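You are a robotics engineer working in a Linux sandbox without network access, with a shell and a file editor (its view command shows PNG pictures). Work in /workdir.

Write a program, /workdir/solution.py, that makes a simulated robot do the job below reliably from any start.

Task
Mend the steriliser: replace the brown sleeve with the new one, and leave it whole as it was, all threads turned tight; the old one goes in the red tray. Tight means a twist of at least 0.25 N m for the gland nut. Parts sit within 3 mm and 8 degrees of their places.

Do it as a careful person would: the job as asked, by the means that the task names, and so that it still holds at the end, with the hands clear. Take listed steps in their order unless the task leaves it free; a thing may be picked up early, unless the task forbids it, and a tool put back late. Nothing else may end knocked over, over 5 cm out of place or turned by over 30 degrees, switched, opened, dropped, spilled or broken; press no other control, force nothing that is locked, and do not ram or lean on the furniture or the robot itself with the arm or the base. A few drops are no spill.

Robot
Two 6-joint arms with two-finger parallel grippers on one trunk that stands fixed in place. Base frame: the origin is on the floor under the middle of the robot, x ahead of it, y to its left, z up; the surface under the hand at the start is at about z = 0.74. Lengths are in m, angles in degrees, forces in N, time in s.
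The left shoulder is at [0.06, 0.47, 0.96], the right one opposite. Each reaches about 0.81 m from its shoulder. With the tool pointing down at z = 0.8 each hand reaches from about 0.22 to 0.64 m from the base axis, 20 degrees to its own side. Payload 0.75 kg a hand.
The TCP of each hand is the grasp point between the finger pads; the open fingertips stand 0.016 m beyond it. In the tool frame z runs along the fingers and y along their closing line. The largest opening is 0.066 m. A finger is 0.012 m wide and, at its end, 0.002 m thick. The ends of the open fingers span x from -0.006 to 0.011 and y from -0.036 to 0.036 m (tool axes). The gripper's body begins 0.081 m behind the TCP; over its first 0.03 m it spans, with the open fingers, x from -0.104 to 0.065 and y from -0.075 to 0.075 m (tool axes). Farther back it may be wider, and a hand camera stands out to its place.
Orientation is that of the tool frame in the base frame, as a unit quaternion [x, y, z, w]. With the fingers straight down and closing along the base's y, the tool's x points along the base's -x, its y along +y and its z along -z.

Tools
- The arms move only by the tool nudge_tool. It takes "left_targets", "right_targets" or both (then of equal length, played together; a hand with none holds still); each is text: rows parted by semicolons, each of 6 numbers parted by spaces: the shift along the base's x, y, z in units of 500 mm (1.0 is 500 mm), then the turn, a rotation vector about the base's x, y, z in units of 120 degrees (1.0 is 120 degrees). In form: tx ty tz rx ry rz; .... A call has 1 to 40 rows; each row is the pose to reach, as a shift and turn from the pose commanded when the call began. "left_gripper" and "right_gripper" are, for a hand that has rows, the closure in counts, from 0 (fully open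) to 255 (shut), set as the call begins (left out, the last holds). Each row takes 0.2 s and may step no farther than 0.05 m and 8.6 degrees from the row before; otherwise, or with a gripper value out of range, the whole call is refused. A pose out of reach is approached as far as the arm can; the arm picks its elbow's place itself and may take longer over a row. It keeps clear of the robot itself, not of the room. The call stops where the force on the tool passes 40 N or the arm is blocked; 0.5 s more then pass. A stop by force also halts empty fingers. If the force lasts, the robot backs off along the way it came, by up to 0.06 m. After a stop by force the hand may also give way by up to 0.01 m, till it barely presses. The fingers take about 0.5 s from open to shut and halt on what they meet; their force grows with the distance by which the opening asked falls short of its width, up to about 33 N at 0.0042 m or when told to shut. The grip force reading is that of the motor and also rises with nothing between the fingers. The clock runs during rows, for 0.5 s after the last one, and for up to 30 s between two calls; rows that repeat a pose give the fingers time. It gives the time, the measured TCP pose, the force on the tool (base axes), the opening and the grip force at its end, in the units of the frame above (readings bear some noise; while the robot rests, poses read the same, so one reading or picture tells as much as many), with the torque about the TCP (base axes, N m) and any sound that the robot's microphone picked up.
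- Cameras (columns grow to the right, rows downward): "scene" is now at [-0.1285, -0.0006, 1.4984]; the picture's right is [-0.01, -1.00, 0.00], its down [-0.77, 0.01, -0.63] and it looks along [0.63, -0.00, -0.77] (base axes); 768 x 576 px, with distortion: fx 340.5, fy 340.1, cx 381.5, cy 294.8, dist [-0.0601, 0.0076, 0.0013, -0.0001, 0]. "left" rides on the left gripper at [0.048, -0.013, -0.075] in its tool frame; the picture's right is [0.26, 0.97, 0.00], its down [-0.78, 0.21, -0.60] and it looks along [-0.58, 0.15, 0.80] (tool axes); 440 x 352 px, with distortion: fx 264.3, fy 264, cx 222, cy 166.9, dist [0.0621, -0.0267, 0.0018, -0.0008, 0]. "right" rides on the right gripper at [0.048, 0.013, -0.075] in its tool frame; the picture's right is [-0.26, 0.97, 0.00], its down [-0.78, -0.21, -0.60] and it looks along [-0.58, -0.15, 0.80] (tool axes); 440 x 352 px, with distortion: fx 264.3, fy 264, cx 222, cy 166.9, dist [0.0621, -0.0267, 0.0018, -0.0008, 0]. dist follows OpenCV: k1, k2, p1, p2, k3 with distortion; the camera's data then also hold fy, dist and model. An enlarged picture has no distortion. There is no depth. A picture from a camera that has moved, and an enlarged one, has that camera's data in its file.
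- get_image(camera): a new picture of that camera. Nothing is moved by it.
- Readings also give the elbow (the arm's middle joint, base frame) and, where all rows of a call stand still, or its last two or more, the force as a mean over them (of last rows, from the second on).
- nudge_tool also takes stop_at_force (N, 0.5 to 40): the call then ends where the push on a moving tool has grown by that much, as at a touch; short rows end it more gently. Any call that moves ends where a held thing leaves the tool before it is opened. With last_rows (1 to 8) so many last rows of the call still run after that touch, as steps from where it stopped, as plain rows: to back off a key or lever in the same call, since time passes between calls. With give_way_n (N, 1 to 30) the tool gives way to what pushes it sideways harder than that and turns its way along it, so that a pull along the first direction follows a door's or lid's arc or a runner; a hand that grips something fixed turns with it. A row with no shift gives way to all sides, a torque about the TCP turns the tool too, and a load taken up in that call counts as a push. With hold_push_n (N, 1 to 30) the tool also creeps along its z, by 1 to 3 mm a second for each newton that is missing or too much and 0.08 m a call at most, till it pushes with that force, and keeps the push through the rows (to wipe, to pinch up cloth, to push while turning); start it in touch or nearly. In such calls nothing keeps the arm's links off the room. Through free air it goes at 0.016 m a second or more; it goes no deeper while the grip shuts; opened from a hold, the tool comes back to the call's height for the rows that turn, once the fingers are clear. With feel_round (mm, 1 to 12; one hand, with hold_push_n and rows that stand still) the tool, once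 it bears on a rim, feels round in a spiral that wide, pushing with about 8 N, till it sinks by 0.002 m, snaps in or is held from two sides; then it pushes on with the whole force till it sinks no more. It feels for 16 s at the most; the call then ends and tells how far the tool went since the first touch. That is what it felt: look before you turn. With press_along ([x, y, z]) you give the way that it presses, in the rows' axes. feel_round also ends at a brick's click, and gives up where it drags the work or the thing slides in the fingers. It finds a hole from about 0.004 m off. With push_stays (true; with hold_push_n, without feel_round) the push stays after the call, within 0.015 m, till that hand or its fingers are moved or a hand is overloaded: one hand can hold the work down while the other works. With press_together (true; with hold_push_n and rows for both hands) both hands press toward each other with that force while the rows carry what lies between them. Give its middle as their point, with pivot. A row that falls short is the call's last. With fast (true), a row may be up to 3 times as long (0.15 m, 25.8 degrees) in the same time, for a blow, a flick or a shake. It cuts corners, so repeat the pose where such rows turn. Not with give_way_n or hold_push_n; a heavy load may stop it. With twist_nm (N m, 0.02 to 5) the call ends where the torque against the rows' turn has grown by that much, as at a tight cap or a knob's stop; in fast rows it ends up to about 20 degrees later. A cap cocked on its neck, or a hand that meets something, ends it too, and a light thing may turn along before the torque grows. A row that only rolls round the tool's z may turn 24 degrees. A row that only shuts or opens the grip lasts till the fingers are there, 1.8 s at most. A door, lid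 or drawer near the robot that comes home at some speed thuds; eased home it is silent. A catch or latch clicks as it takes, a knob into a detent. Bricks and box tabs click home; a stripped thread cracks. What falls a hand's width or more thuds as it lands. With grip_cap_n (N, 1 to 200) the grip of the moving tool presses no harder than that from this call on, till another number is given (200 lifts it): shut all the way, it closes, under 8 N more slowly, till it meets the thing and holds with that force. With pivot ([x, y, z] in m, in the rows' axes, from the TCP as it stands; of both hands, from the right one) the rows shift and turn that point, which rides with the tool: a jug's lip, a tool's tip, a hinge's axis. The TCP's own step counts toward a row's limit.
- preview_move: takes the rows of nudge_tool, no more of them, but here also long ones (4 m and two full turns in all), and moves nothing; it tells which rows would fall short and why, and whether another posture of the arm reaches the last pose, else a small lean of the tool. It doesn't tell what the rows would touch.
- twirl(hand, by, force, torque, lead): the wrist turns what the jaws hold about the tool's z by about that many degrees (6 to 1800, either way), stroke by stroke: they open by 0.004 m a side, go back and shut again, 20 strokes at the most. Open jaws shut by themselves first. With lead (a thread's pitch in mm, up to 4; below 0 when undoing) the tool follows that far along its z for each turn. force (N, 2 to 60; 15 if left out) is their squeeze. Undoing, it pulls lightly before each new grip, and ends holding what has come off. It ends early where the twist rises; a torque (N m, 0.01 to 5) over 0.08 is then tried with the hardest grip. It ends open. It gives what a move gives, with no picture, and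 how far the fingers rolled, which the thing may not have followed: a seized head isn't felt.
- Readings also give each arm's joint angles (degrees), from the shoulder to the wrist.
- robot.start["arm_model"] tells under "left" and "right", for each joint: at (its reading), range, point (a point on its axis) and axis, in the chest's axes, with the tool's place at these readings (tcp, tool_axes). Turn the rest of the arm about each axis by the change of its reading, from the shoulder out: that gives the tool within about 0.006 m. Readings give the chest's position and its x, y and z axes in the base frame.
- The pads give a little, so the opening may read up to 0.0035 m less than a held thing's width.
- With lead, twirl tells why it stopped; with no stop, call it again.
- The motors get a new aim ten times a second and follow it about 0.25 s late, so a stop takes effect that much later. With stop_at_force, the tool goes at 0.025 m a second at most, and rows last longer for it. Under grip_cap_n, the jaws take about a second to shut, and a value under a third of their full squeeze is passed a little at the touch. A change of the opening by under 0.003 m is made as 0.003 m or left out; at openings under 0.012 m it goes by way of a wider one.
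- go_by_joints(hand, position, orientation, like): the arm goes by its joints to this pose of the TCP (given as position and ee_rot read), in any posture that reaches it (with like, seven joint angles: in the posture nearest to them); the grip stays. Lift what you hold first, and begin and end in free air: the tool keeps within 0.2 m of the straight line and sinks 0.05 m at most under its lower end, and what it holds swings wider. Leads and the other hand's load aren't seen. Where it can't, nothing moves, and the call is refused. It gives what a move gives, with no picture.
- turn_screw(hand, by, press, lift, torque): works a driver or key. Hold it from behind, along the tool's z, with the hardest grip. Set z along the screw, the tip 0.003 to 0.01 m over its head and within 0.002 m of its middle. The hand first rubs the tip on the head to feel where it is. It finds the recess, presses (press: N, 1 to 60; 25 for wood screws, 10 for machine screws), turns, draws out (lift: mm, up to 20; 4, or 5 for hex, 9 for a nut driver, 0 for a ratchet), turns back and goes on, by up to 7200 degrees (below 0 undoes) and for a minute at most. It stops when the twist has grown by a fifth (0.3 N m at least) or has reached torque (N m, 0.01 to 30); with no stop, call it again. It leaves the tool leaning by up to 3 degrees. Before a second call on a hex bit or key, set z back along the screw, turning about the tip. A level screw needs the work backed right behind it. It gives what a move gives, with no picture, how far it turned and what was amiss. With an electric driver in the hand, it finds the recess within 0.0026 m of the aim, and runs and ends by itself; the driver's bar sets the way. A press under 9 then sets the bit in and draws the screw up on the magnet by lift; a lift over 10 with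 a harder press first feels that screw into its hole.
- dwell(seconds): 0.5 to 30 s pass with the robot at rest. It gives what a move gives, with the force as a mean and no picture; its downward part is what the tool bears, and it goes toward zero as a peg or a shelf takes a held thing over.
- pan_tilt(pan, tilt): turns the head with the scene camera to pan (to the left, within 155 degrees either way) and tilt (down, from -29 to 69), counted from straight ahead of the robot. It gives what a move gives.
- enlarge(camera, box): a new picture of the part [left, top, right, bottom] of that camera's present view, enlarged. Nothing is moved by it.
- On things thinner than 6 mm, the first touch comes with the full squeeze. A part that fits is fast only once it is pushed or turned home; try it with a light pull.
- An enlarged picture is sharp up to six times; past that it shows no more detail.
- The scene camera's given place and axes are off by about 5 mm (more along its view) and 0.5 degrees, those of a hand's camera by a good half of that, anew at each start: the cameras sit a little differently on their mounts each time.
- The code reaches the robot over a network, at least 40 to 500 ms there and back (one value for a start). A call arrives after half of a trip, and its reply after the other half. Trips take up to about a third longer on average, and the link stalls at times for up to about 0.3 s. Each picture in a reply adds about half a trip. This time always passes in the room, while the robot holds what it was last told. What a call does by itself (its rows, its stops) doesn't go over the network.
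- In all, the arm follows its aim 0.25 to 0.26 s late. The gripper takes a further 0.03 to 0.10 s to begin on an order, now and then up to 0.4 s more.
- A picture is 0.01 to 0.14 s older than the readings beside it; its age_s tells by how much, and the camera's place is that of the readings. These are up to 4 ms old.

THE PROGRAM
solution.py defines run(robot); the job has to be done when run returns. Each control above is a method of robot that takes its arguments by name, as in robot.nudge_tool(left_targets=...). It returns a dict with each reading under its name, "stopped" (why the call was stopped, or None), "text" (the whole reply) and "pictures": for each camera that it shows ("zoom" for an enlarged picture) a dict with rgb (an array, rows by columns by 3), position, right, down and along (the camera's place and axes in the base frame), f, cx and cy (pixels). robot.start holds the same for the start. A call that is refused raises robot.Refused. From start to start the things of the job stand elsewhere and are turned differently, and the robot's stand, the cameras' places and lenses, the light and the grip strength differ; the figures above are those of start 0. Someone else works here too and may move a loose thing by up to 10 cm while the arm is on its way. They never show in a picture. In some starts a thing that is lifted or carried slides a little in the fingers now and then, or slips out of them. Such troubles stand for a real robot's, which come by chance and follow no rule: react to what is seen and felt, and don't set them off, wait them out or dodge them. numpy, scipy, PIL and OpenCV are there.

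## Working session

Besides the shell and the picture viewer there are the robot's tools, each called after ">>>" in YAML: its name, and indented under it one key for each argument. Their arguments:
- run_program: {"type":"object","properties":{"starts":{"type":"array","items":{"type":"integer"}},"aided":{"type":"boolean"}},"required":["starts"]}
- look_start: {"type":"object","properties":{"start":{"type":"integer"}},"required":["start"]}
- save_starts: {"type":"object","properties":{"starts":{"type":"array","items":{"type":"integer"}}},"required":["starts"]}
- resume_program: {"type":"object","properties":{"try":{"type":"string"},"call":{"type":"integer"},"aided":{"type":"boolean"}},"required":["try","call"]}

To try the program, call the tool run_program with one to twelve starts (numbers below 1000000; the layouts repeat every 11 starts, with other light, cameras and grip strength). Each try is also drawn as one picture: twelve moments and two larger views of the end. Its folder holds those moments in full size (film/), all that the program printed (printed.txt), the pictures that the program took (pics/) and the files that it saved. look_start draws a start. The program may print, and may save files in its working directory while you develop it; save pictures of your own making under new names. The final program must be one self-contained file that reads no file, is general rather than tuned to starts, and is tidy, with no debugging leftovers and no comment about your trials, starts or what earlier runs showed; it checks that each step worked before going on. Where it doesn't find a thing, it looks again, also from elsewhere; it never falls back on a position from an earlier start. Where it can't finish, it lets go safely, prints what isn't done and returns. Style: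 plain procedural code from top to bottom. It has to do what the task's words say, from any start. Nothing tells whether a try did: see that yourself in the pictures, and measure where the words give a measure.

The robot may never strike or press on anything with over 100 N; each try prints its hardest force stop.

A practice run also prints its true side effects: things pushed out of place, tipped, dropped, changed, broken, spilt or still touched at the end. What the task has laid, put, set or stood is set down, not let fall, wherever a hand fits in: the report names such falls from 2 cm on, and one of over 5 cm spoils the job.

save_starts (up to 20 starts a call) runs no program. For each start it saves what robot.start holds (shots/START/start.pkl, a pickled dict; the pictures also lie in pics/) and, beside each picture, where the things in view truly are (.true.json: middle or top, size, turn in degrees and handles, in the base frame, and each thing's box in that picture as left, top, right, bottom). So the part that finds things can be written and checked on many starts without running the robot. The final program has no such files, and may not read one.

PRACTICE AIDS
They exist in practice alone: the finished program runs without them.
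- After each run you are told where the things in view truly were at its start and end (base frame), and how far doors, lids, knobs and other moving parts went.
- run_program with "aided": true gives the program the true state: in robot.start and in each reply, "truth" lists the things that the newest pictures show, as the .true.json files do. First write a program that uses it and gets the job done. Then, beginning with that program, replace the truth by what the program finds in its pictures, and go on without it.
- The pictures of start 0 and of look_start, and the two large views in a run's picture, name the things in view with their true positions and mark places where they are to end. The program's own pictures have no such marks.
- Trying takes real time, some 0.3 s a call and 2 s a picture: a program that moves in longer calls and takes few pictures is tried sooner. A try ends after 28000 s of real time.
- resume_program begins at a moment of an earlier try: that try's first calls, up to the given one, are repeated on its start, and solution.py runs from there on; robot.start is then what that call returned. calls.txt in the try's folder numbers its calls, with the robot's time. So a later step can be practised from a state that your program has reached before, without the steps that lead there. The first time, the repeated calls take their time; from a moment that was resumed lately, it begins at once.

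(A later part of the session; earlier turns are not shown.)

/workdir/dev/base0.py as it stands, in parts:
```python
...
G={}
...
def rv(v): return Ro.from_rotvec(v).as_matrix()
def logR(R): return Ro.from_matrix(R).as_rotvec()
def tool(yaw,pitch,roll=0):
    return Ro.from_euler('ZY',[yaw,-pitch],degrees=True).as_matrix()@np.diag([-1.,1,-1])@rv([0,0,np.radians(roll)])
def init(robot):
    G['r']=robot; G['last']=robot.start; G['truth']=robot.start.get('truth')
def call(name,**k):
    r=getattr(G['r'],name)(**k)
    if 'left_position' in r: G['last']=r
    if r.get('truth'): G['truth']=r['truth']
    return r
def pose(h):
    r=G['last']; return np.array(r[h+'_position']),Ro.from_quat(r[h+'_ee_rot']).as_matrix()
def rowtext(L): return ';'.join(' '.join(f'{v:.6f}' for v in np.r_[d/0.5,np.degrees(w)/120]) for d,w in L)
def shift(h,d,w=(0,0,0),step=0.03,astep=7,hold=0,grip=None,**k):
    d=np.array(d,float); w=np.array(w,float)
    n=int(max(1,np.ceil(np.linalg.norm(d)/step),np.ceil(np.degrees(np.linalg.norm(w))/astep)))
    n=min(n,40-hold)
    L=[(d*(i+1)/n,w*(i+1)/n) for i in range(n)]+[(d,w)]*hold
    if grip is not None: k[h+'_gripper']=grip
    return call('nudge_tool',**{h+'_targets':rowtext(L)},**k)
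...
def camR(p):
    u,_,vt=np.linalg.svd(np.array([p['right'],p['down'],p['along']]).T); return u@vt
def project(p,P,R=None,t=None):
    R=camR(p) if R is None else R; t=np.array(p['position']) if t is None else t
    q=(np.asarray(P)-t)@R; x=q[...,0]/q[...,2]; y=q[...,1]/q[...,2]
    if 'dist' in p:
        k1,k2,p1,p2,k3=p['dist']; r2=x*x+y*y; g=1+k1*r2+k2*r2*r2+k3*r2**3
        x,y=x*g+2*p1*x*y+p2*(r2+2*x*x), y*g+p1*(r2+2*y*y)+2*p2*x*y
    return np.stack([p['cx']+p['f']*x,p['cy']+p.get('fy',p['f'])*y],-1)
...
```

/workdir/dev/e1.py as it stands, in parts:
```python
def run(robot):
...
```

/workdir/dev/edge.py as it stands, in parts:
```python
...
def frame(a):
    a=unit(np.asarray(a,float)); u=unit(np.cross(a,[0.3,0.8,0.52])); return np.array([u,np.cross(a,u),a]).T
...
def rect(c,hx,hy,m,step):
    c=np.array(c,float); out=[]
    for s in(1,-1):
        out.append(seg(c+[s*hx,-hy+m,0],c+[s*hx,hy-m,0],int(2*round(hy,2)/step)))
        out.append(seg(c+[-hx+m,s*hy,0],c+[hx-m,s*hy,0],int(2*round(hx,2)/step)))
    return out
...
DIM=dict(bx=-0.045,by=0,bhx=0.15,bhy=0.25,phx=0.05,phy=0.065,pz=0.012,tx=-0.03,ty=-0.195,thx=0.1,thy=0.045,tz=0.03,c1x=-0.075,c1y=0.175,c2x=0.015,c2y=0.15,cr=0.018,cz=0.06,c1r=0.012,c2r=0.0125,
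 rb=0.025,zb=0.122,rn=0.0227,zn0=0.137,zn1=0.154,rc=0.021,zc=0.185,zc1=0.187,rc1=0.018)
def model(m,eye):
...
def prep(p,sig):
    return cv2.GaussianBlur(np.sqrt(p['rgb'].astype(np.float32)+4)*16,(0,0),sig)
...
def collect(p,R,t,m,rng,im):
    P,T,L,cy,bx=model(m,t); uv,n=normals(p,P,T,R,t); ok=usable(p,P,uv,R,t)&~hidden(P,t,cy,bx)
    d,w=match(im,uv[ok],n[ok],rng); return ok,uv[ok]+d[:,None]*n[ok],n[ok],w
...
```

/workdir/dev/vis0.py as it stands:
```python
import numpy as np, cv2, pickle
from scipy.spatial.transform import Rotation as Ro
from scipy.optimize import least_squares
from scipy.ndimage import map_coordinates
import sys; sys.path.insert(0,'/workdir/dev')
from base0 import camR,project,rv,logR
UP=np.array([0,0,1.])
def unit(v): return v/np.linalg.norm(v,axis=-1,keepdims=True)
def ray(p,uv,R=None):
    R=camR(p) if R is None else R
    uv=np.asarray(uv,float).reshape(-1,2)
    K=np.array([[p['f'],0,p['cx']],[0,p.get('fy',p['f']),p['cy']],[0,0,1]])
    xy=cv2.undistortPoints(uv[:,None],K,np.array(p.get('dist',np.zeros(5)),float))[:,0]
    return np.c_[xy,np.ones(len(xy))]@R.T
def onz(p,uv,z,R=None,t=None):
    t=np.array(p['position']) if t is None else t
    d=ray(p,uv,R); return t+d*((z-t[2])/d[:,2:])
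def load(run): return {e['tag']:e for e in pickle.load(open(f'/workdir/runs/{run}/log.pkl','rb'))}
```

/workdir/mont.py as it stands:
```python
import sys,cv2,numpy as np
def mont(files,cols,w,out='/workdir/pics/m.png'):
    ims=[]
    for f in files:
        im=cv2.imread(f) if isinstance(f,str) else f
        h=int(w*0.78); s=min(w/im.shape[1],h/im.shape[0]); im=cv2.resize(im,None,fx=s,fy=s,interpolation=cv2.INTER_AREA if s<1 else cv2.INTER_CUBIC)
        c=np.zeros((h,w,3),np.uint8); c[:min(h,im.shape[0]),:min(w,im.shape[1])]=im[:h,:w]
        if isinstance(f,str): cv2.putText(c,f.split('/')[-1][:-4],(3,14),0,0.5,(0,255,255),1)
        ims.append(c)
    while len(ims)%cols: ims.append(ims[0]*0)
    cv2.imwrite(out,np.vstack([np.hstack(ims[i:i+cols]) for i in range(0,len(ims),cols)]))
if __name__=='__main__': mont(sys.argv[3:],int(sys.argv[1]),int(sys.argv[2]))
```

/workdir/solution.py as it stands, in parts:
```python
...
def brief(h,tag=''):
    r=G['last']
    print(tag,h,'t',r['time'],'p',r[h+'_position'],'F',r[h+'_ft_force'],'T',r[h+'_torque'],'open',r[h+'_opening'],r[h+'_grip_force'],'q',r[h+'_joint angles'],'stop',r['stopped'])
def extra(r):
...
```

View /workdir/pics/m.png

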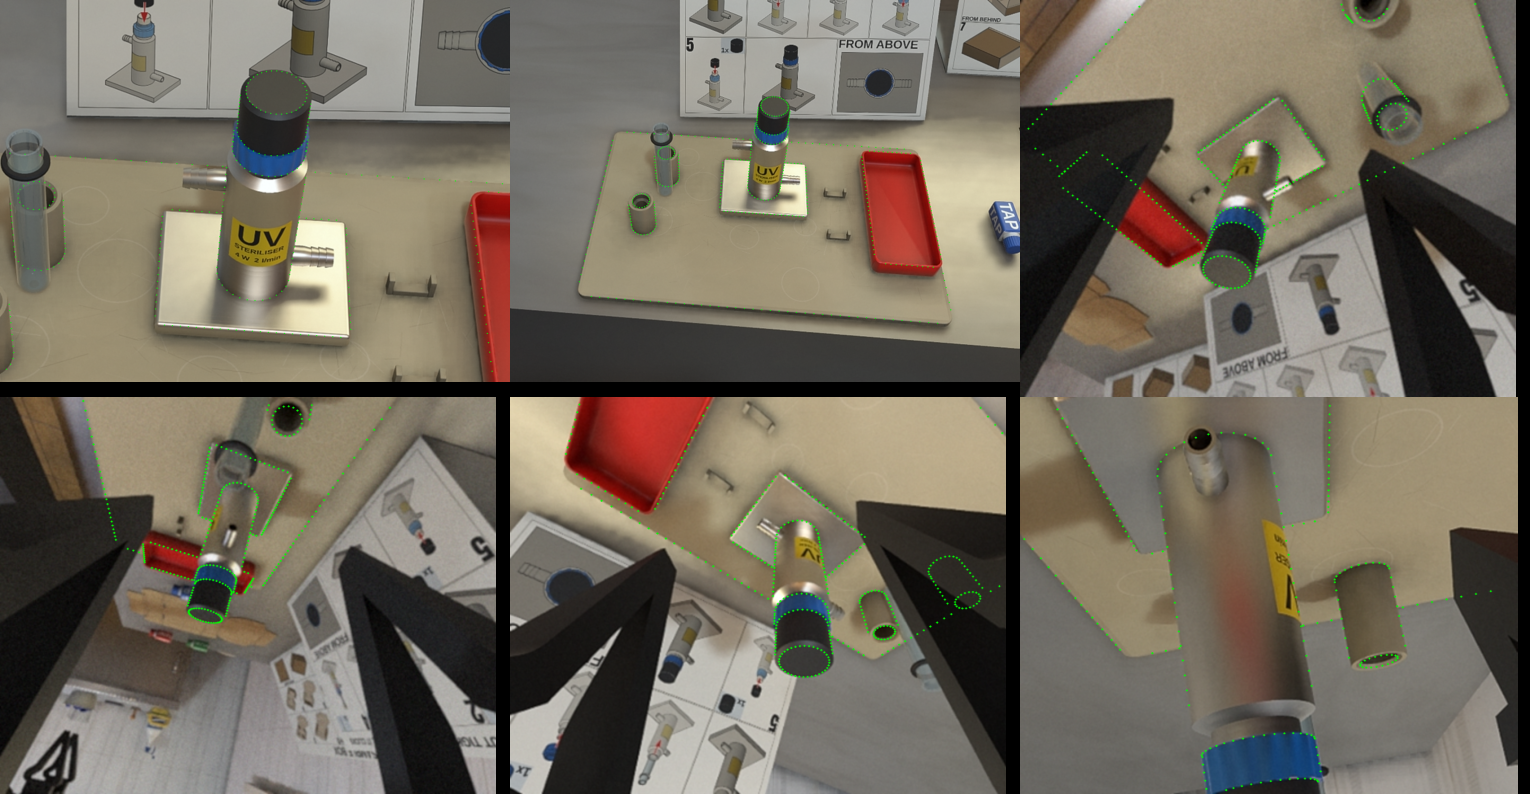

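```bash
cd /workdir/dev; cat > t3.py <<'EOF'
from edge import *
V=pickle.load(open('V.pkl','rb'))
m=dict(DIM); keys=[k for k in m if k not in('bx','by','zc1')]
# one pose per full picture; zooms share it
grp=[];g=-1
for v in V:
    if 'dist' in v[2]: g+=1
    grp.append(g)
poses={}
for v,g in zip(V,grp): poses.setdefault(g,(v[3],v[4]))
off=np.zeros(6)
ims=[prep(v[2],0.8) for v in V]
def adj(p,off,cam):
    p=dict(p)
    if 'dist' in p: k=0 if cam=='scene' else 2 if cam=='left' else 4; p['cx']+=off[k]; p['cy']+=off[k+1]
    return p
for it,rng in enumerate([6,4,3,3]):
    M=[collect(adj(v[2],off,v[6]['cam']),*poses[g],m,rng*(1 if 'dist' in v[2] else 1.5),im) for v,g,im in zip(V,grp,ims)]
    nk=len(keys); N=nk+6+6*len(poses); H=np.zeros((N,N)); b=np.zeros(N); rs=[]
    for v,g,(ok,q,n,w) in zip(V,grp,M):
        R,t=poses[g]
        def f(mm,o,x): return w*((project(adj(v[2],o,v[6]['cam']),model(mm,t)[0][ok],R@rv(x[:3]),t+x[3:])-q)*n).sum(1)
        r=f(m,off,np.zeros(6)); J=np.zeros((len(r),N))
        for i,k in enumerate(keys): J[:,i]=(f({**m,k:m[k]+1e-5},off,np.zeros(6))-r)/1e-5
        for i in range(6):
            e=np.eye(6)[i]; J[:,nk+i]=(f(m,off+e*.01,np.zeros(6))-r)/.01; J[:,nk+6+6*g+i]=(f(m,off,e*1e-6)-r)/1e-6
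        ww=1/(1+(r/.6)**2); H+=J.T@(J*ww[:,None]); b+=J.T@(r*ww); rs.append(np.median(abs(r[w>.5])))
    for i,k in enumerate(keys):
        s=1e-5 if k in('bhx','bhy') and 0 else 0.0003 if k in('bhx','bhy','tx','ty','zn0','c1x','c1y') else 0.002; H[i,i]+=1/s**2; b[i]+=(m[k]-DIM[k])/s**2
    dx=-np.linalg.solve(H+np.eye(N)*1e-6,b)
    for i,k in enumerate(keys): m[k]+=dx[i]
    off=off+dx[nk:nk+6]
    for g in poses: x=dx[nk+6+6*g:][:6]; poses[g]=(poses[g][0]@rv(x[:3]),poses[g][1]+x[3:])
    print(np.mean(rs),off.round(2))
print({k:round(float(v)*1000,1) for k,v in m.items()})
for v,g in zip(V,grp): v[3],v[4]=poses[g]
pickle.dump((V,m),open('V2.pkl','wb'))
EOF
time python3 t3.py
cat > kin.py <<'EOF'
from vis0 import *
J=[0,1,3,4,5,6]
def fk(am,q,full=False):
    R=np.eye(3); t=np.array([0,0,0.96]); ax=[];pt=[]
    for j in J:
        a=np.array(am['axis'][j]); a=a/np.linalg.norm(a); p=np.array(am['point'][j]); ax.append(R@a); pt.append(R@p+t)
        Rj=rv(a*np.radians(q[j]-am['at'][j])); t=t+R@(p-Rj@p); R=R@Rj
    u,_,vt=np.linalg.svd(np.array(am['tool_axes']).T)
    out=(R@np.array(am['tcp'])+t,R@u@vt)
    return out+(np.array(ax),np.array(pt)) if full else out
EOF
cat > t4.py <<'EOF'
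from kin import *
np.set_printoptions(suppress=True,linewidth=150)
V,m=pickle.load(open('V2.pkl','rb'))
for run in('005_start0','005_start1'):
  for h in('left','right'):
    am=pickle.load(open(f'../shots/{run[-1]}/start.pkl','rb'))['arm_model'][h]
    D=[v for v in V if v[0]==run and v[6]['cam']==h and 'dist' in v[2] and v[5]>.6]
    for variant in('offs','offs+mount','offs+mount+sag'):
      def res(x):
        out=[]
        for v in D:
            q=np.array(v[6]['read'][h+'_joint angles']); p0,R0,ax,pt=fk(am,q,True); p=v[2]
            pc=R0.T@(p['position']-p0); Rc=R0.T@camR(p)
            qq=q.copy(); qq[J]+=x[:6]
            com=p0-0.1*R0[:,2]
            tau=np.array([np.cross(com-pt[i],[0,0,-1])@ax[i] for i in range(6)])
            qq[J]+=x[12:18]*tau*10
            p1,R1=fk(am,qq); Rt=R1@rv(np.radians(x[6:9]))@Rc; tt=p1+R1@(pc+x[9:12]/1000)
            out+=list(np.degrees(logR(v[3]@Rt.T))/.15)+list((v[4]+v[7]-tt)*1000)
        return np.r_[out,x[:6]/10,x[6:9]/(.3 if 'mount' in variant else .001),x[9:12]/(3 if 'mount' in variant else .001),x[12:]/(1 if 'sag' in variant else .001)]
      s=least_squares(res,np.zeros(18)); r=s.fun[:-18].reshape(-1,6)
      print(run,h,variant,'rms deg %.2f mm %.2f'%(np.sqrt((r[:,:3]**2).mean())*.15,np.sqrt((r[:,3:]**2).mean())),s.x.round(1))
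    print('   fk check',[round(np.linalg.norm(fk(am,v[6]['read'][h+'_joint angles'])[0]-v[6]['read'][h+'_position'])*1000,1) for v in D])
EOF
python3 t4.py
```

```text
Traceback (most recent call last):
  File "/workdir/dev/t3.py", line 24, in <module>
    for i,k in enumerate(keys): J[:,i]=(f({**m,k:m[k]+1e-5},off,np.zeros(6))-r)/1e-5
                                        ~^^^^^^^^^^^^^^^^^^^^^^^^^^^^^^^^^^^
  File "/workdir/dev/t3.py", line 22, in f
    def f(mm,o,x): return w*((project(adj(v[2],o,v[6]['cam']),model(mm,t)[0][ok],R@rv(x[:3]),t+x[3:])-q)*n).sum(1)
                                                              ~~~~~~~~~~~~~~^^^^
IndexError: boolean index did not match indexed array along axis 0; size of axis is 598 but size of corresponding boolean axis is 594

real	0m0.937s
user	0m0.893s
sys	0m0.189s
Traceback (most recent call last):
  File "/workdir/dev/t4.py", line 3, in <module>
    V,m=pickle.load(open('V2.pkl','rb'))
                    ~~~~^^^^^^^^^^^^^^^
FileNotFoundError: [Errno 2] No such file or directory: 'V2.pkl'
```

```bash
cd /workdir/dev; sed -i 's/int(2\*round(hy,2)\/step)/int(2*round(hy+.002,2)\/step)/; s/int(2\*round(hx,2)\/step)/int(2*round(hx+.002,2)\/step)/' edge.py; time python3 t3.py; python3 t4.py
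```

```text
0.6268987732491003 [-0.21 -0.15 -0.12 -0.26 -0.14 -0.19]
0.40014395273714665 [-0.33 -0.26 -0.16 -0.36 -0.18 -0.26]
0.3206796862342405 [-0.38 -0.32 -0.2  -0.4  -0.2  -0.28]
0.2902793272335027 [-0.4  -0.35 -0.21 -0.41 -0.19 -0.28]
{'bx': -45.0, 'by': 0.0, 'bhx': 149.5, 'bhy': 249.3, 'phx': 49.0, 'phy': 64.3, 'pz': 11.0, 'tx': -30.2, 'ty': -194.6, 'thx': 98.9, 'thy': 44.1, 'tz': 28.6, 'c1x': -74.9, 'c1y': 175.1, 'c2x': 15.1, 'c2y': 150.0, 'cr': 17.9, 'cz': 57.9, 'c1r': 11.6, 'c2r': 11.8, 'rb': 24.9, 'zb': 122.0, 'rn': 22.5, 'zn0': 137.0, 'zn1': 154.0, 'rc': 20.8, 'zc': 185.0, 'zc1': 187.0, 'rc1': 18.0}
005_start0 left offs rms deg 0.37 mm 1.90 [-2.8 -1.   0.7  7.   1.1 -0.7  0.  -0.  -0.   0.   0.   0.   0.   0.  -0.   0.  -0.   0. ]
005_start0 left offs+mount rms deg 0.14 mm 1.31 [-2.4 -0.7  0.2  6.5  1.4 -0.1  0.4 -0.4 -0.   3.3  3.1 -0.3 -0.   0.  -0.   0.  -0.  -0. ]
005_start0 left offs+mount+sag rms deg 0.12 mm 1.04 [-2.4 -2.1  4.3  6.6  1.4 -0.1  0.3 -0.5 -0.   3.6  3.5 -0.3 -0.   0.3 -1.3  0.3  0.9 -0. ]
   fk check [np.float64(0.2), np.float64(0.6), np.float64(0.6), np.float64(0.4), np.float64(0.3), np.float64(0.6), np.float64(0.4), np.float64(0.4)]
005_start0 right offs rms deg 0.19 mm 1.46 [ 1.9 -0.4  0.7 -4.4 -1.3  0.6  0.   0.  -0.   0.   0.  -0.   0.   0.   0.  -0.   0.  -0. ]
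005_start0 right offs+mount rms deg 0.11 mm 0.66 [ 1.7  0.1  0.1 -4.2 -1.2  0.4  0.3  0.  -0.   1.7  2.9 -2.   0.   0.   0.  -0.  -0.  -0. ]
005_start0 right offs+mount+sag rms deg 0.09 mm 0.66 [ 1.7 -0.4 -0.8 -4.2 -1.2  0.4  0.3  0.1 -0.   1.6  2.9 -2.   0.   0.1  0.3 -0.1 -0.2 -0. ]
   fk check [np.float64(0.2), np.float64(0.7), np.float64(0.3), np.float64(0.2), np.float64(0.3), np.float64(0.4), np.float64(0.6), np.float64(0.3), np.float64(0.6)]
005_start1 left offs rms deg 0.13 mm 0.95 [ 1.   0.3 -0.1 -2.9 -0.7  1.1 -0.   0.  -0.   0.   0.   0.  -0.   0.   0.  -0.   0.  -0. ]
005_start1 left offs+mount rms deg 0.09 mm 0.59 [ 1.2  0.2 -0.2 -2.8 -0.5  1.1 -0.3  0.  -0.   0.6  0.9  1.3  0.   0.   0.   0.   0.  -0. ]
005_start1 left offs+mount+sag rms deg 0.08 mm 0.51 [ 1.1 -0.3 -1.3 -2.8 -0.4  1.2 -0.3  0.  -0.   0.4  0.8  1.2 -0.   0.2  0.4  0.1 -0.1 -0. ]
   fk check [np.float64(0.4), np.float64(0.3), np.float64(0.5), np.float64(0.6), np.float64(0.1), np.float64(0.3), np.float64(0.3), np.float64(0.4), np.float64(0.3)]
005_start1 right offs rms deg 0.17 mm 1.67 [-0.3 -1.6  2.   2.7 -2.2  1.   0.  -0.  -0.   0.   0.  -0.   0.   0.  -0.   0.  -0.  -0. ]
005_start1 right offs+mount rms deg 0.10 mm 0.99 [-0.7 -0.9  1.2  2.8 -2.   0.6  0.1 -0.1 -0.   1.3  4.7 -2.4 -0.   0.  -0.   0.  -0.  -0. ]
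005_start1 right offs+mount+sag rms deg 0.08 mm 0.71 [-0.6 -2.   3.   2.8 -2.   0.7  0.1 -0.1 -0.   1.7  4.3 -2.4 -0.   0.2 -0.6  0.1  0.4 -0. ]
   fk check [np.float64(0.1), np.float64(0.5), np.float64(0.7), np.float64(0.6), np.float64(0.5), np.float64(0.3), np.float64(0.8), np.float64(0.5), np.float64(0.3)]
real	0m10.675s
user	0m19.749s
sys	0m0.242s
```

```bash
cd /workdir; cat > dev/e2.py <<'EOF'
def run(robot):
    init(robot); out=open('out.txt','w')
    h='left'; cmd=pose(h)[0].copy(); cR=tool(0,0)
    def rep(tag):
        p,R=pose(h); print(tag,'t',G['last']['time'],'err',((p-cmd)*1000).round(1),np.degrees(logR(R@cR.T)).round(1),'F',G['last'][h+'_ft_force'],file=out)
    def go(d,w=(0,0,0),n=3,**k):
        nonlocal cmd,cR
        shift(h,d,w,**k); cmd=cmd+d; cR=rv(np.array(w,float))@cR; rep(str(np.round(np.array(d)*1000,1)))
        for i in range(n): call('dwell',seconds=[.5,1,3,6][i]); rep('      dwell')
    go([0,0,0],n=1)
    go(np.array([0.36,0.2,1.03])-cmd,logR(tool(-45,45)@cR.T),n=4)
    go([0,0,-0.03],n=4); go([0,0,0.03],n=3); go([0.03,0,0],n=3)
    for d in([-.002,0,0],[-.002,0,0],[0,.002,0],[0,-.001,0],[0,0,-.002],[0,0,.001]): go(d,n=2)
    # dither
    for k in range(3):
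        go([0,0.02*(-1)**k,0.02*(-1)**k],n=0)
        L=[(np.array([1,.6,1.])*a*(-1)**i,np.zeros(3)) for i,a in enumerate([.008,.006,.005,.004,.003,.002,.001,0])]
        call('nudge_tool',left_targets=rowtext(L)); rep('dither')
    go([0,0,-0.06],n=0,step=.004);go([0,0,0.06],n=0,step=.004);go([0,0,-0.06],n=0,step=.03,hold=10);go([0,0,0.06],n=0,step=.03,hold=10)
    out.close()
EOF
cat dev/base0.py dev/e2.py > solution.py
```

```text
(no output)
```

>>> run_program:
  starts: [2]

```text
start 2: the program ran to its end; ended at 108 s after 48 calls; force stops 0; side effects: none; picture: runs/006_start2/film.png
truly, at the start (base frame, m): new sleeve middle [0.538, 0.267, 0.823], turned 131.0 degrees; gland nut middle [0.436, 0.16, 0.9], turned -90.0 degrees; lamp cover middle [0.436, 0.16, 0.921], turned -90.0 degrees; scrap top [0.406, -0.035, 0.754], turned -90.0 degrees; lamp chamber middle [0.436, 0.16, 0.822], turned -90.0 degrees; red tray middle [0.406, -0.035, 0.765], turned -90.0 degrees; beige work board middle [0.391, 0.16, 0.775], turned -90.0 degrees; blue water sample middle [0.396, -0.195, 0.754], turned -178.0 degrees; steriliser leaflet middle [0.706, 0.232, 0.873], turned -88.0 degrees; brown sample box left front ear middle [0.309, -0.282, 0.741], turned to -0.0 degrees (shut 90.0, open 0.0); brown sample box left side middle [0.399, -0.282, 0.741], turned to 0.0 degrees (shut 90.0, open 0.0); brown sample box left back ear middle [0.487, -0.282, 0.741], turned to 0.0 degrees (shut 90.0, open 0.0)
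truly, at the end (base frame, m): new sleeve middle [0.538, 0.267, 0.823], turned 131.0 degrees; gland nut middle [0.436, 0.16, 0.9], turned -90.0 degrees; lamp cover middle [0.436, 0.16, 0.921], turned -90.0 degrees; scrap top [0.406, -0.035, 0.754], turned -90.0 degrees; lamp chamber middle [0.436, 0.16, 0.822], turned -90.0 degrees; beige work board middle [0.391, 0.16, 0.775], turned -90.0 degrees; red tray middle [0.406, -0.035, 0.765], turned -90.0 degrees; blue water sample middle [0.396, -0.195, 0.754], turned -178.0 degrees; steriliser leaflet middle [0.706, 0.232, 0.873], turned -88.0 degrees; brown sample box left front ear middle [0.309, -0.282, 0.741], turned to -0.0 degrees (shut 90.0, open 0.0); brown sample box left side middle [0.399, -0.282, 0.741], turned to 0.0 degrees (shut 90.0, open 0.0); brown sample box left back ear middle [0.487, -0.282, 0.741], turned to 0.0 degrees (shut 90.0, open 0.0)
truly, parts that move: brown sample box left front ear turns from 90 (shut) to 0 (open) degrees: -0 at the start, -0 to -0 on the way, -0 at the end; brown sample box left side turns from 90 (shut) to 0 (open) degrees: 0 at the start, 0 to 0 on the way, 0 at the end; brown sample box left back ear turns from 90 (shut) to 0 (open) degrees: 0 at the start, 0 to 0 on the way, 0 at the end
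```

```bash
cd /workdir; cat $(ls -d runs/* | tail -1)/out.txt
```

```text
[0 0 0] t 1.0 err [ 0.1  0.3 -0.1] [ 0.5  0.5 -0.1] F [0.2, 0.5, 0.3]
      dwell t 2.6 err [ 0.1  0.3 -0.2] [ 0.5  0.5 -0.1] F [0.9, -0.4, 1.1]
[ -36.1 -111.1  -31.1] t 5.5 err [ 1.3  0.5 -4.5] [1.1 1.2 0. ] F [3.1, -2.5, 1.7]
      dwell t 7.0 err [ 0.5  0.3 -4.5] [ 0.8  1.2 -0.1] F [2.6, -3.0, 1.4]
      dwell t 9.0 err [ 0.2  0.4 -4.7] [ 0.8  1.2 -0.1] F [3.3, -2.6, 0.2]
      dwell t 13.0 err [-0.1  0.5 -4.9] [ 0.9  1.2 -0.2] F [2.1, -1.4, 0.1]
      dwell t 20.1 err [-0.5  0.6 -4.6] [ 0.9  1.2 -0.2] F [2.6, -1.7, -0.5]
[  0.   0. -30.] t 21.2 err [-1.5  1.   6.5] [-0.1  0.1 -0.2] F [0.0, -0.1, 2.1]
      dwell t 22.8 err [-1.6  1.1  5.2] [-0.   0.  -0.1] F [0.6, -0.4, 2.1]
      dwell t 24.7 err [-1.7  1.3  4.7] [-0.1  0.1 -0.1] F [-0.6, -1.0, 2.0]
      dwell t 28.8 err [-2.   1.4  3.7] [-0.1  0.2 -0.1] F [0.3, 0.1, 2.8]
      dwell t 35.8 err [-2.2  1.2  2.8] [ 0.1  0.3 -0.1] F [1.1, -0.8, 1.2]
[ 0.  0. 30.] t 37.0 err [ -2.4   0.9 -11.7] [ 1.2  1.4 -0.5] F [0.6, -1.2, -2.7]
      dwell t 38.5 err [ -2.3   0.8 -10.3] [ 1.2  1.4 -0.5] F [-0.3, -0.6, -3.2]
      dwell t 40.5 err [-2.1  0.8 -9.4] [ 1.1  1.1 -0.5] F [0.7, -0.3, -2.3]
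      dwell t 44.5 err [-1.4  0.6 -7.8] [ 1.   1.1 -0.5] F [1.5, -1.3, -1.7]
[30.  0.  0.] t 45.8 err [-6.1  1.  -0.6] [ 0.4  0.4 -0.4] F [-3.5, 1.9, -1.3]
      dwell t 47.5 err [-4.6  1.  -0.2] [ 0.3  0.3 -0.3] F [-2.6, 2.0, -1.8]
      dwell t 49.5 err [-4.2  0.9  0.3] [ 0.3  0.3 -0.3] F [-3.0, 1.2, -1.8]
      dwell t 53.5 err [-3.8  0.8  0.7] [ 0.2  0.2 -0.3] F [-2.2, 1.6, -0.4]
[-2.  0.  0.] t 54.7 err [-1.6  1.   0.7] [ 0.3  0.3 -0.2] F [-0.5, 0.7, 0.7]
      dwell t 56.2 err [-1.7  0.9  0.6] [ 0.3  0.3 -0.2] F [0.6, 0.2, -0.2]
      dwell t 58.2 err [-1.8  0.9  0.5] [ 0.3  0.3 -0.2] F [0.5, -0.8, -0.4]
[-2.  0.  0.] t 59.5 err [-0.2  0.6  0.3] [ 0.3  0.4 -0.3] F [0.9, -0.4, 0.8]
      dwell t 60.9 err [-0.4  0.5  0.1] [ 0.3  0.4 -0.3] F [1.6, 0.2, 0.7]
      dwell t 62.9 err [-0.6  0.5 -0.2] [ 0.3  0.4 -0.3] F [0.4, -0.1, 1.2]
[0. 2. 0.] t 64.1 err [-0.8 -1.5 -0.4] [ 0.3  0.6 -0.3] F [1.5, -2.0, 2.2]
      dwell t 65.6 err [-1.  -1.2 -0.8] [ 0.3  0.6 -0.3] F [1.6, -1.6, 0.7]
      dwell t 67.6 err [-1.4 -1.1 -1.3] [ 0.5  0.6 -0.4] F [2.1, -1.2, 0.0]
[ 0. -1.  0.] t 68.8 err [-1.4  0.1 -1.5] [ 0.5  0.6 -0.4] F [1.4, -1.9, -0.6]
      dwell t 70.3 err [-1.5  0.2 -1.7] [ 0.5  0.6 -0.4] F [0.9, -1.0, 0.8]
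      dwell t 72.3 err [-1.4  0.4 -1.7] [ 0.4  0.6 -0.3] F [0.9, -1.7, 0.5]
[ 0.  0. -2.] t 73.5 err [-1.4  0.5 -0.1] [ 0.4  0.5 -0.3] F [2.9, -1.9, 1.9]
      dwell t 75.0 err [-1.5  0.5 -0.7] [ 0.4  0.5 -0.3] F [1.3, -0.3, 2.1]
      dwell t 77.0 err [-1.7  0.7 -1.1] [ 0.4  0.6 -0.3] F [0.5, -1.2, 0.9]
[0. 0. 1.] t 78.2 err [-1.8  0.7 -2.2] [ 0.4  0.6 -0.3] F [0.6, -0.3, 0.9]
      dwell t 79.7 err [-1.7  0.7 -2.2] [ 0.4  0.6 -0.3] F [0.4, -1.0, 0.2]
      dwell t 81.7 err [-1.7  0.7 -2.1] [ 0.4  0.6 -0.3] F [0.1, 0.7, -0.9]
[ 0. 20. 20.] t 82.9 err [ -2.    0.2 -10.8] [ 0.9  1.5 -0.3] F [-1.6, 0.3, -2.8]
dither t 85.5 err [ 0.   0.  -5.6] [ 0.7  1.2 -0.3] F [2.4, -1.6, 0.4]
[  0. -20. -20.] t 86.7 err [-0.2  1.2  6.4] [-0.   0.1 -0.3] F [-0.3, -0.2, 1.8]
dither t 89.4 err [-1.5  1.8  0.5] [ 0.3  0.3 -0.3] F [-1.0, 1.2, -1.0]
[ 0. 20. 20.] t 90.6 err [ -1.6   0.3 -10.7] [ 0.9  1.5 -0.3] F [-0.6, -0.8, -3.2]
dither t 93.2 err [-0.4  0.3 -6.2] [ 0.8  1.3 -0.3] F [2.5, -3.2, 0.8]
[  0.   0. -60.] t 97.3 err [-0.5 -0.3  5.7] [-0.1 -0.1 -0.3] F [0.5, -0.7, 2.1]
[ 0.  0. 60.] t 101.3 err [ -0.5   1.1 -10. ] [ 1.   1.6 -0.3] F [-0.4, 0.6, -3.0]
[  0.   0. -60.] t 104.8 err [-0.8  0.9  4.5] [-0.1  0.1 -0.2] F [1.2, -0.4, 2.9]
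[ 0.  0. 60.] t 108.1 err [-1.1  0.8 -9.3] [ 0.9  1.5 -0.2] F [0.0, -0.5, -3.2]
```

```bash
cd /workdir/dev; cat > t5.py <<'EOF'
from kin import *
sys.path.insert(0,'/workdir'); from mont import mont
ims=[]
for run,tag in(('005_start1','left4'),('005_start1','right5')):
    e=load(run)[tag]; p=e['pic']; h=e['cam']; r=e['read']
    p0=np.array(r[h+'_position']); R0=Ro.from_quat(r[h+'_ee_rot']).as_matrix()
    im=cv2.resize((255*(p['rgb'][...,::-1]/255.)**.5).astype(np.uint8),None,fx=2,fy=2,interpolation=cv2.INTER_CUBIC)
    for sy in(1,-1):
        for x,col in((-.006,(0,0,255)),(.006,(0,255,0)),(.011,(255,0,0))):
            for z in(0.016,0,-.02,-.04):
                u=project(p,p0+R0@[x,sy*.033,z]); cv2.circle(im,tuple(np.round(u*2).astype(int)),3,col,-1)
    ims.append(im)
mont(ims,2,760)
EOF
python3 t5.py
```

```text
(no output)
```

View /workdir/pics/m.png

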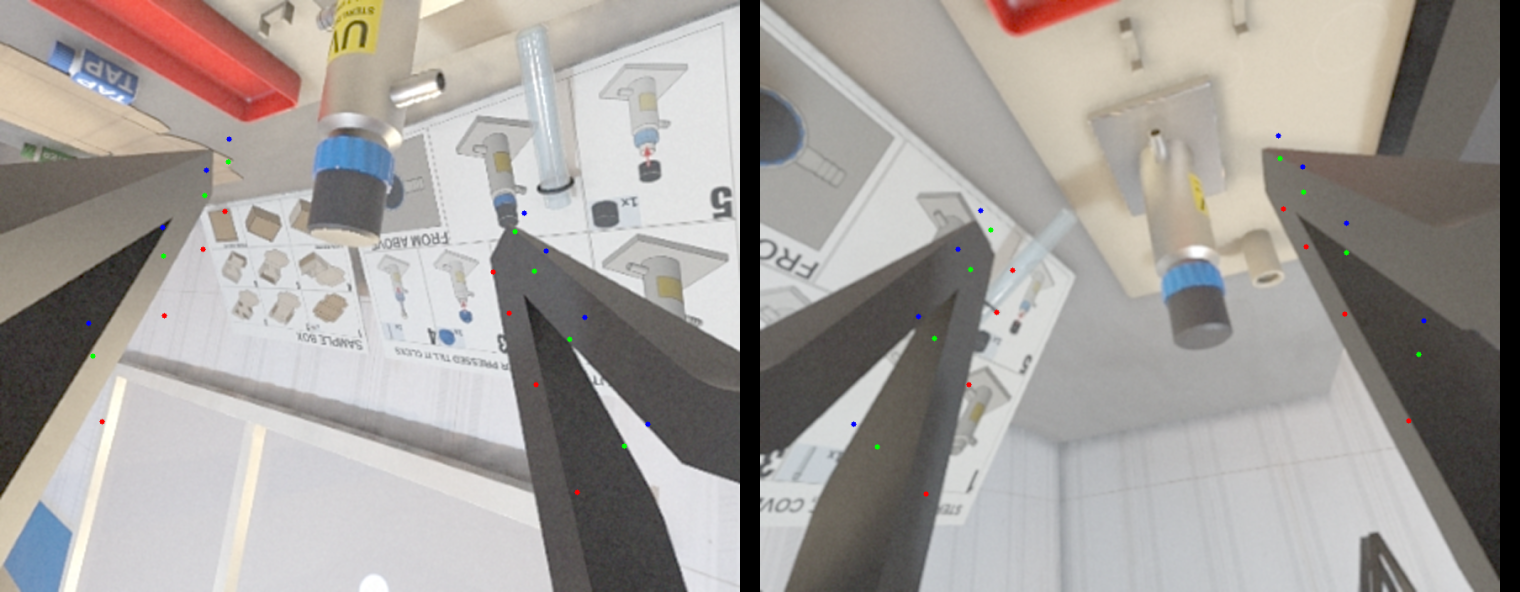

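```bash
mkdir -p /workdir/src; cd /workdir/src; cat > p1_geom.py <<'EOF'
"""Replace the sleeve of a UV steriliser with two camera-guided arms.

All poses are 4x4 matrices in the board frame: the origin lies on the work
board under the steriliser's axis, x points away from the robot, z points up.
"""
import cv2
import numpy as np
from scipy.optimize import least_squares
from scipy.spatial import ConvexHull
from scipy.spatial.transform import Rotation

HANDS = ("left", "right")
JOINTS = [0, 1, 3, 4, 5, 6]
UP = np.array([0.0, 0.0, 1.0])
BOARD_HEIGHT = 0.75

S = {}      # all that the program has measured so far


class Trouble(Exception):
    """A step could not be done or did not check out."""


# ------------------------------------------------------------------ geometry

def unit(v):
    return v / np.maximum(np.linalg.norm(v, axis=-1, keepdims=True), 1e-12)


def norm(v):
    return float(np.linalg.norm(v))


def rot(vector):
    return cv2.Rodrigues(np.asarray(vector, float))[0]


def rotvec(R):
    return Rotation.from_matrix(R[:3, :3]).as_rotvec()


def pose(p=(0, 0, 0), R=None):
    T = np.eye(4)
    T[:3, 3] = p
    if R is not None:
        T[:3, :3] = R
    return T


def small(x):
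    """The pose made of a shift x[:3] and a rotation vector x[3:]."""
    return pose(x[:3], rot(x[3:6]))


def inv(T):
    return pose(-T[:3, :3].T @ T[:3, 3], T[:3, :3].T)


def carry(T, points):
    return np.asarray(points) @ T[:3, :3].T + T[:3, 3]


def raised(T, height):
    return pose((0, 0, height)) @ T


def gap(A, B):
    """Shift and rotation vector, in the outer frame, that lead from A to B."""
    return np.r_[B[:3, 3] - A[:3, 3], rotvec(B[:3, :3] @ A[:3, :3].T)]


def between(A, B, share):
    g = gap(A, B) * share
    return pose(A[:3, 3] + g[:3], rot(g[3:]) @ A[:3, :3])


def squared_up(R):
    u, _, vt = np.linalg.svd(np.asarray(R, float))
    return u @ vt


def pointing(yaw, pitch, roll=0.0):
    """Tool axes: pitch 0 points down, pitch 90 points level along yaw."""
    lean = Rotation.from_euler("ZY", [yaw, -pitch], degrees=True).as_matrix()
    return lean @ np.diag([-1.0, 1.0, -1.0]) @ rot(UP * np.radians(roll))


def swing(a, b):
    """The shortest rotation that takes direction a to direction b."""
    axis = np.cross(a, b)
    return rot(unit(axis) * np.arctan2(norm(axis), np.dot(a, b)))


def tilt(T):
    return float(np.degrees(np.arccos(np.clip(T[2, 2], -1, 1))))


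def heading(v):
    return float(np.degrees(np.arctan2(v[1], v[0])))


# ---------------------------------------------------------------- kinematics

def read_arm_models(start):
    chest = pose(start["chest position"], squared_up(np.array(start["chest axes"]).T))
    for hand in HANDS:
        m = start["arm_model"][hand]
        S[hand] = dict(
            zero=np.radians(np.array(m["at"])[JOINTS]),
            limits=np.radians(np.array(m["range"])[JOINTS]),
            points=carry(chest, np.array(m["point"])[JOINTS]),
            axes=unit(np.array(m["axis"])[JOINTS]) @ chest[:3, :3].T,
            tool=chest @ pose(m["tcp"], squared_up(np.array(m["tool_axes"]).T)),
            offsets=np.zeros(6), mount=np.zeros(6), sightings=[],
            lag=np.zeros(6), friction=np.zeros(6), holds=None)


def chain(hand, q):
    """Tool pose (base frame) and Jacobian for joint angles q."""
    arm = S[hand]
    T, axes, points = np.eye(4), [], []
    for axis, point, angle in zip(arm["axes"], arm["points"], q - arm["zero"]):
        axes.append(T[:3, :3] @ axis)
        points.append(carry(T, point))
        R = rot(axis * angle)
        T = T @ pose(point - R @ point, R)
    T = T @ arm["tool"]
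    axes = np.array(axes)
    return T, np.vstack([np.cross(axes, T[:3, 3] - np.array(points)).T, axes.T])


def joints(hand):
    return np.radians(np.array(S["reading"][hand + "_joint angles"])[JOINTS])


def true_pose(hand, q):
    return S["board"] @ chain(hand, q + S[hand]["offsets"])[0]


def correction(hand, q):
    """Takes a pose as the motors read it to where it truly is."""
    return true_pose(hand, q) @ inv(chain(hand, q)[0])


def tool(hand):
    r = S["reading"]
    read = pose(r[hand + "_position"], Rotation.from_quat(r[hand + "_ee_rot"]).as_matrix())
    return correction(hand, joints(hand)) @ read


def solve(hand, target, q):
    """Joint readings near q that put the tool truly at target, or None."""
    arm = S[hand]
    goal = inv(S["board"]) @ target
    weights = np.array([1, 1, 1, 0.2, 0.2, 0.2])
    for _ in range(40):
        T, J = chain(hand, q + arm["offsets"])
        error, J = gap(T, goal) * weights, J * weights[:, None]
        if norm(error) < 2e-5:
            low, high = (arm["limits"] + np.radians([3, -3])).T
            bent = min(q[2], q[2] + arm["offsets"][2]) > np.radians(17)
            return q if bent and (q > low).all() and (q < high).all() else None
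        step = np.linalg.solve(J.T @ J + np.eye(6) * 2e-6, J.T @ error)
        q = q + step * min(1.0, 0.35 / np.abs(step).max())
    return None


def posture(hand, target):
    """The plain elbow-up posture that reaches target, or None."""
    arm = S[hand]
    goal = inv(S["board"]) @ target
    wrist = goal[:3, 3] - 0.2 * goal[:3, 2]
    if norm(wrist - arm["points"][1]) > 0.615:
        return None
    waist = np.radians(heading(wrist - arm["points"][1])) * np.sign(arm["axes"][0][2])
    q = np.array([waist, 0.2, 1.4, 0.0, 0.0, 0.0])
    axes = chain(hand, q)[1][3:].T
    along = np.sign(axes[3] @ chain(hand, q)[0][:3, 2]) * axes[3]
    bend = np.cross(along, goal[:3, 2])
    q[4] = np.arctan2(norm(bend), along @ goal[:3, 2])
    q[3] = np.arctan2(np.cross(axes[4], bend) @ axes[3], axes[4] @ bend)
    T, J = chain(hand, q)
    q[5] = gap(T, goal)[3:] @ J[3:, 5]
    return solve(hand, target, q)


def shoulder(hand):
    return carry(S["board"], S[hand]["points"][1])


def reach_heading(hand, point):
    return heading(np.asarray(point) - shoulder(hand))
EOF
cat > p2_shapes.py <<'EOF'


# -------------------------------------------------------------------- shapes
# A shape lists solid drums (x, y, radius, low, high), circles (x, y, radius,
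# height), drums whose outline shows, straight edges and convex solids.

def turned(drums, circles, outlines=None, at=(0.0, 0.0)):
    outlines = drums if outlines is None else outlines
    return dict(drums=[at + d for d in drums], circles=[at + c for c in circles],
                outlines=[at + d for d in outlines], lines=[], hulls=[])


def block(x, y, half_x, half_y, low, high, corner):
    lines = []
    for s in (1, -1):
        lines.append(([x + s * half_x, y - half_y + corner, high], [x + s * half_x, y + half_y - corner, high]))
        lines.append(([x - half_x + corner, y + s * half_y, high], [x + half_x - corner, y + s * half_y, high]))
    corners = [[x + a * half_x, y + b * half_y, z] for a in (1, -1) for b in (1, -1) for z in (low, high)]
    return dict(drums=[], circles=[], outlines=[], lines=lines, hulls=[faces(corners)])


def faces(corners):
    return np.unique(ConvexHull(np.array(corners)).equations.round(7), axis=0)


def joined(*shapes):
    return {key: sum((s[key] for s in shapes), []) for key in shapes[0]}


LAMP_CUP = (-0.075, 0.175)
SLEEVE_CUP = (0.015, 0.150)
TRAY_OFFSET = (-0.030, -0.195)
CHAMBER_TOP = 0.145

BOARD = joined(
    block(-0.045, 0, 0.1495, 0.2495, -0.01, 0.0, 0.015),
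    block(0, 0, 0.0492, 0.0643, 0.0, 0.0112, 0.004),
    turned([(0.025, 0.012, 0.122), (0.017, 0.122, CHAMBER_TOP)], [(0.025, 0.012)], [(0.025, 0.016, 0.119)]),
    turned([(0.018, 0, 0.059)], [(0.018, 0), (0.0117, 0.059)], at=LAMP_CUP),
    turned([(0.018, 0, 0.059)], [(0.018, 0), (0.0118, 0.059)], at=SLEEVE_CUP))
TRAY = block(0, 0, 0.0992, 0.0443, 0.0, 0.029, 0.01)
HEAD = turned([(0.0225, 0.137, 0.154), (0.0208, 0.154, 0.185)],
              [(0.0225, 0.137), (0.0208, 0.154), (0.018, 0.187)])


def hand_corners(opening):
    """Corner points of the two fingers and of the gripper's body (tool frame)."""
    half = opening / 2
    fingers = [[[x, s * (half + y), z] for z, xs, ys in (
        (0.016, (-0.006, 0.006), (0, 0.003)), (-0.060, (-0.022, 0.022), (0, 0.028)),
        (-0.081, (-0.022, 0.022), (0, 0.028))) for x in xs for y in ys] for s in (1, -1)]
    body = [[x, y, z] for x in (-0.04, 0.04) for y in (-0.075, 0.075) for z in (-0.081, -0.115)]
    return fingers + [body]


def hand_shape(opening):
    hulls = [faces(corners) for corners in hand_corners(max(opening - 0.002, 0.0))]
    return dict(drums=[], circles=[], outlines=[], lines=[], hulls=hulls)


def hidden(points, eye, shape):
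    """Which points the shape's solids hide from the eye (all in its frame)."""
    sight = eye - points
    out = np.zeros(len(points), bool)
    skin = 0.0003
    for x, y, radius, low, high in shape["drums"]:
        p, d = points[:, :2] - (x, y), sight[:, :2]
        a, b = (d * d).sum(1) + 1e-15, (p * d).sum(1)
        square = b * b - a * ((p * p).sum(1) - (radius - skin) ** 2)
        root = np.sqrt(np.maximum(square, 0))
        ends = (np.array([[low + skin], [high - skin]]) - points[:, 2]) / (sight[:, 2] + 1e-12)
        enter = np.maximum(np.maximum((-b - root) / a, ends.min(0)), 0)
        leave = np.minimum(np.minimum((-b + root) / a, ends.max(0)), 1)
        out |= (square > 0) & (enter < leave)
    for planes in shape["hulls"]:
        slope = sight @ planes[:, :3].T + 1e-12
        cut = -(points @ planes[:, :3].T + planes[:, 3] + skin) / slope
        out |= np.where(slope < 0, cut, 0).max(1).clip(0) < np.where(slope > 0, cut, 1).min(1).clip(max=1)
    return out


def edges(shape, eye, spacing):
    """Points on the shape's edges that the eye sees, and the edges' directions."""
    lines = list(shape["lines"])
    for x, y, radius, low, high in shape["outlines"]:
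        to_eye = np.r_[eye[:2] - (x, y), 0]
        k = min(radius / max(norm(to_eye), 1e-6), 0.99)
        for s in (1, -1):
            foot = radius * (k * unit(to_eye) + s * np.sqrt(1 - k * k) * np.cross(UP, unit(to_eye))) + (x, y, 0)
            lines.append((foot + UP * low, foot + UP * high))
    points, tangents = [], []
    for a, b in lines:
        a, b = np.array(a), np.array(b)
        n = int(np.clip(norm(b - a) / spacing, 2, 60))
        points.append(a + (b - a) * (np.arange(n)[:, None] + 0.5) / n)
        tangents.append(np.tile(unit(b - a), (n, 1)))
    for x, y, radius, height in shape["circles"]:
        t = np.linspace(0, 2 * np.pi, int(np.clip(7 * radius / spacing, 12, 90)), endpoint=False)
        points.append(np.c_[x + radius * np.cos(t), y + radius * np.sin(t), 0 * t + height])
        tangents.append(np.c_[-np.sin(t), np.cos(t), 0 * t])
    points, tangents = np.vstack(points), np.vstack(tangents)
    seen = ~hidden(points, eye, shape)
    return points[seen], tangents[seen]
EOF
cat > p3_vision.py <<'EOF'


# -------------------------------------------------------------------- vision

def make_view(picture, camera):
    """A picture with its lens, its true pose and the hands that may block it."""
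    read = pose(picture["position"], squared_up(np.array([picture[k] for k in ("right", "down", "along")]).T))
    view = dict(camera=camera, rgb=picture["rgb"], read=read,
                focal=np.array([picture["f"], picture.get("fy", picture["f"])]),
                centre=np.array([picture["cx"], picture["cy"]]) - 0.5,
                dist=np.array(picture.get("dist", np.zeros(5)), float),
                hands=[(hand_shape(S["reading"][h + "_opening"]), tool(h)) for h in HANDS])
    view["smooth"] = cv2.GaussianBlur(16 * np.sqrt(view["rgb"].astype(np.float32) + 4), (0, 0), 0.9)
    if camera == "scene":
        view["pose"] = S["board"] @ read @ S["head"]
    else:
        view["joints"] = joints(camera)
        view["pose"] = correction(camera, view["joints"]) @ read @ small(S[camera]["mount"])
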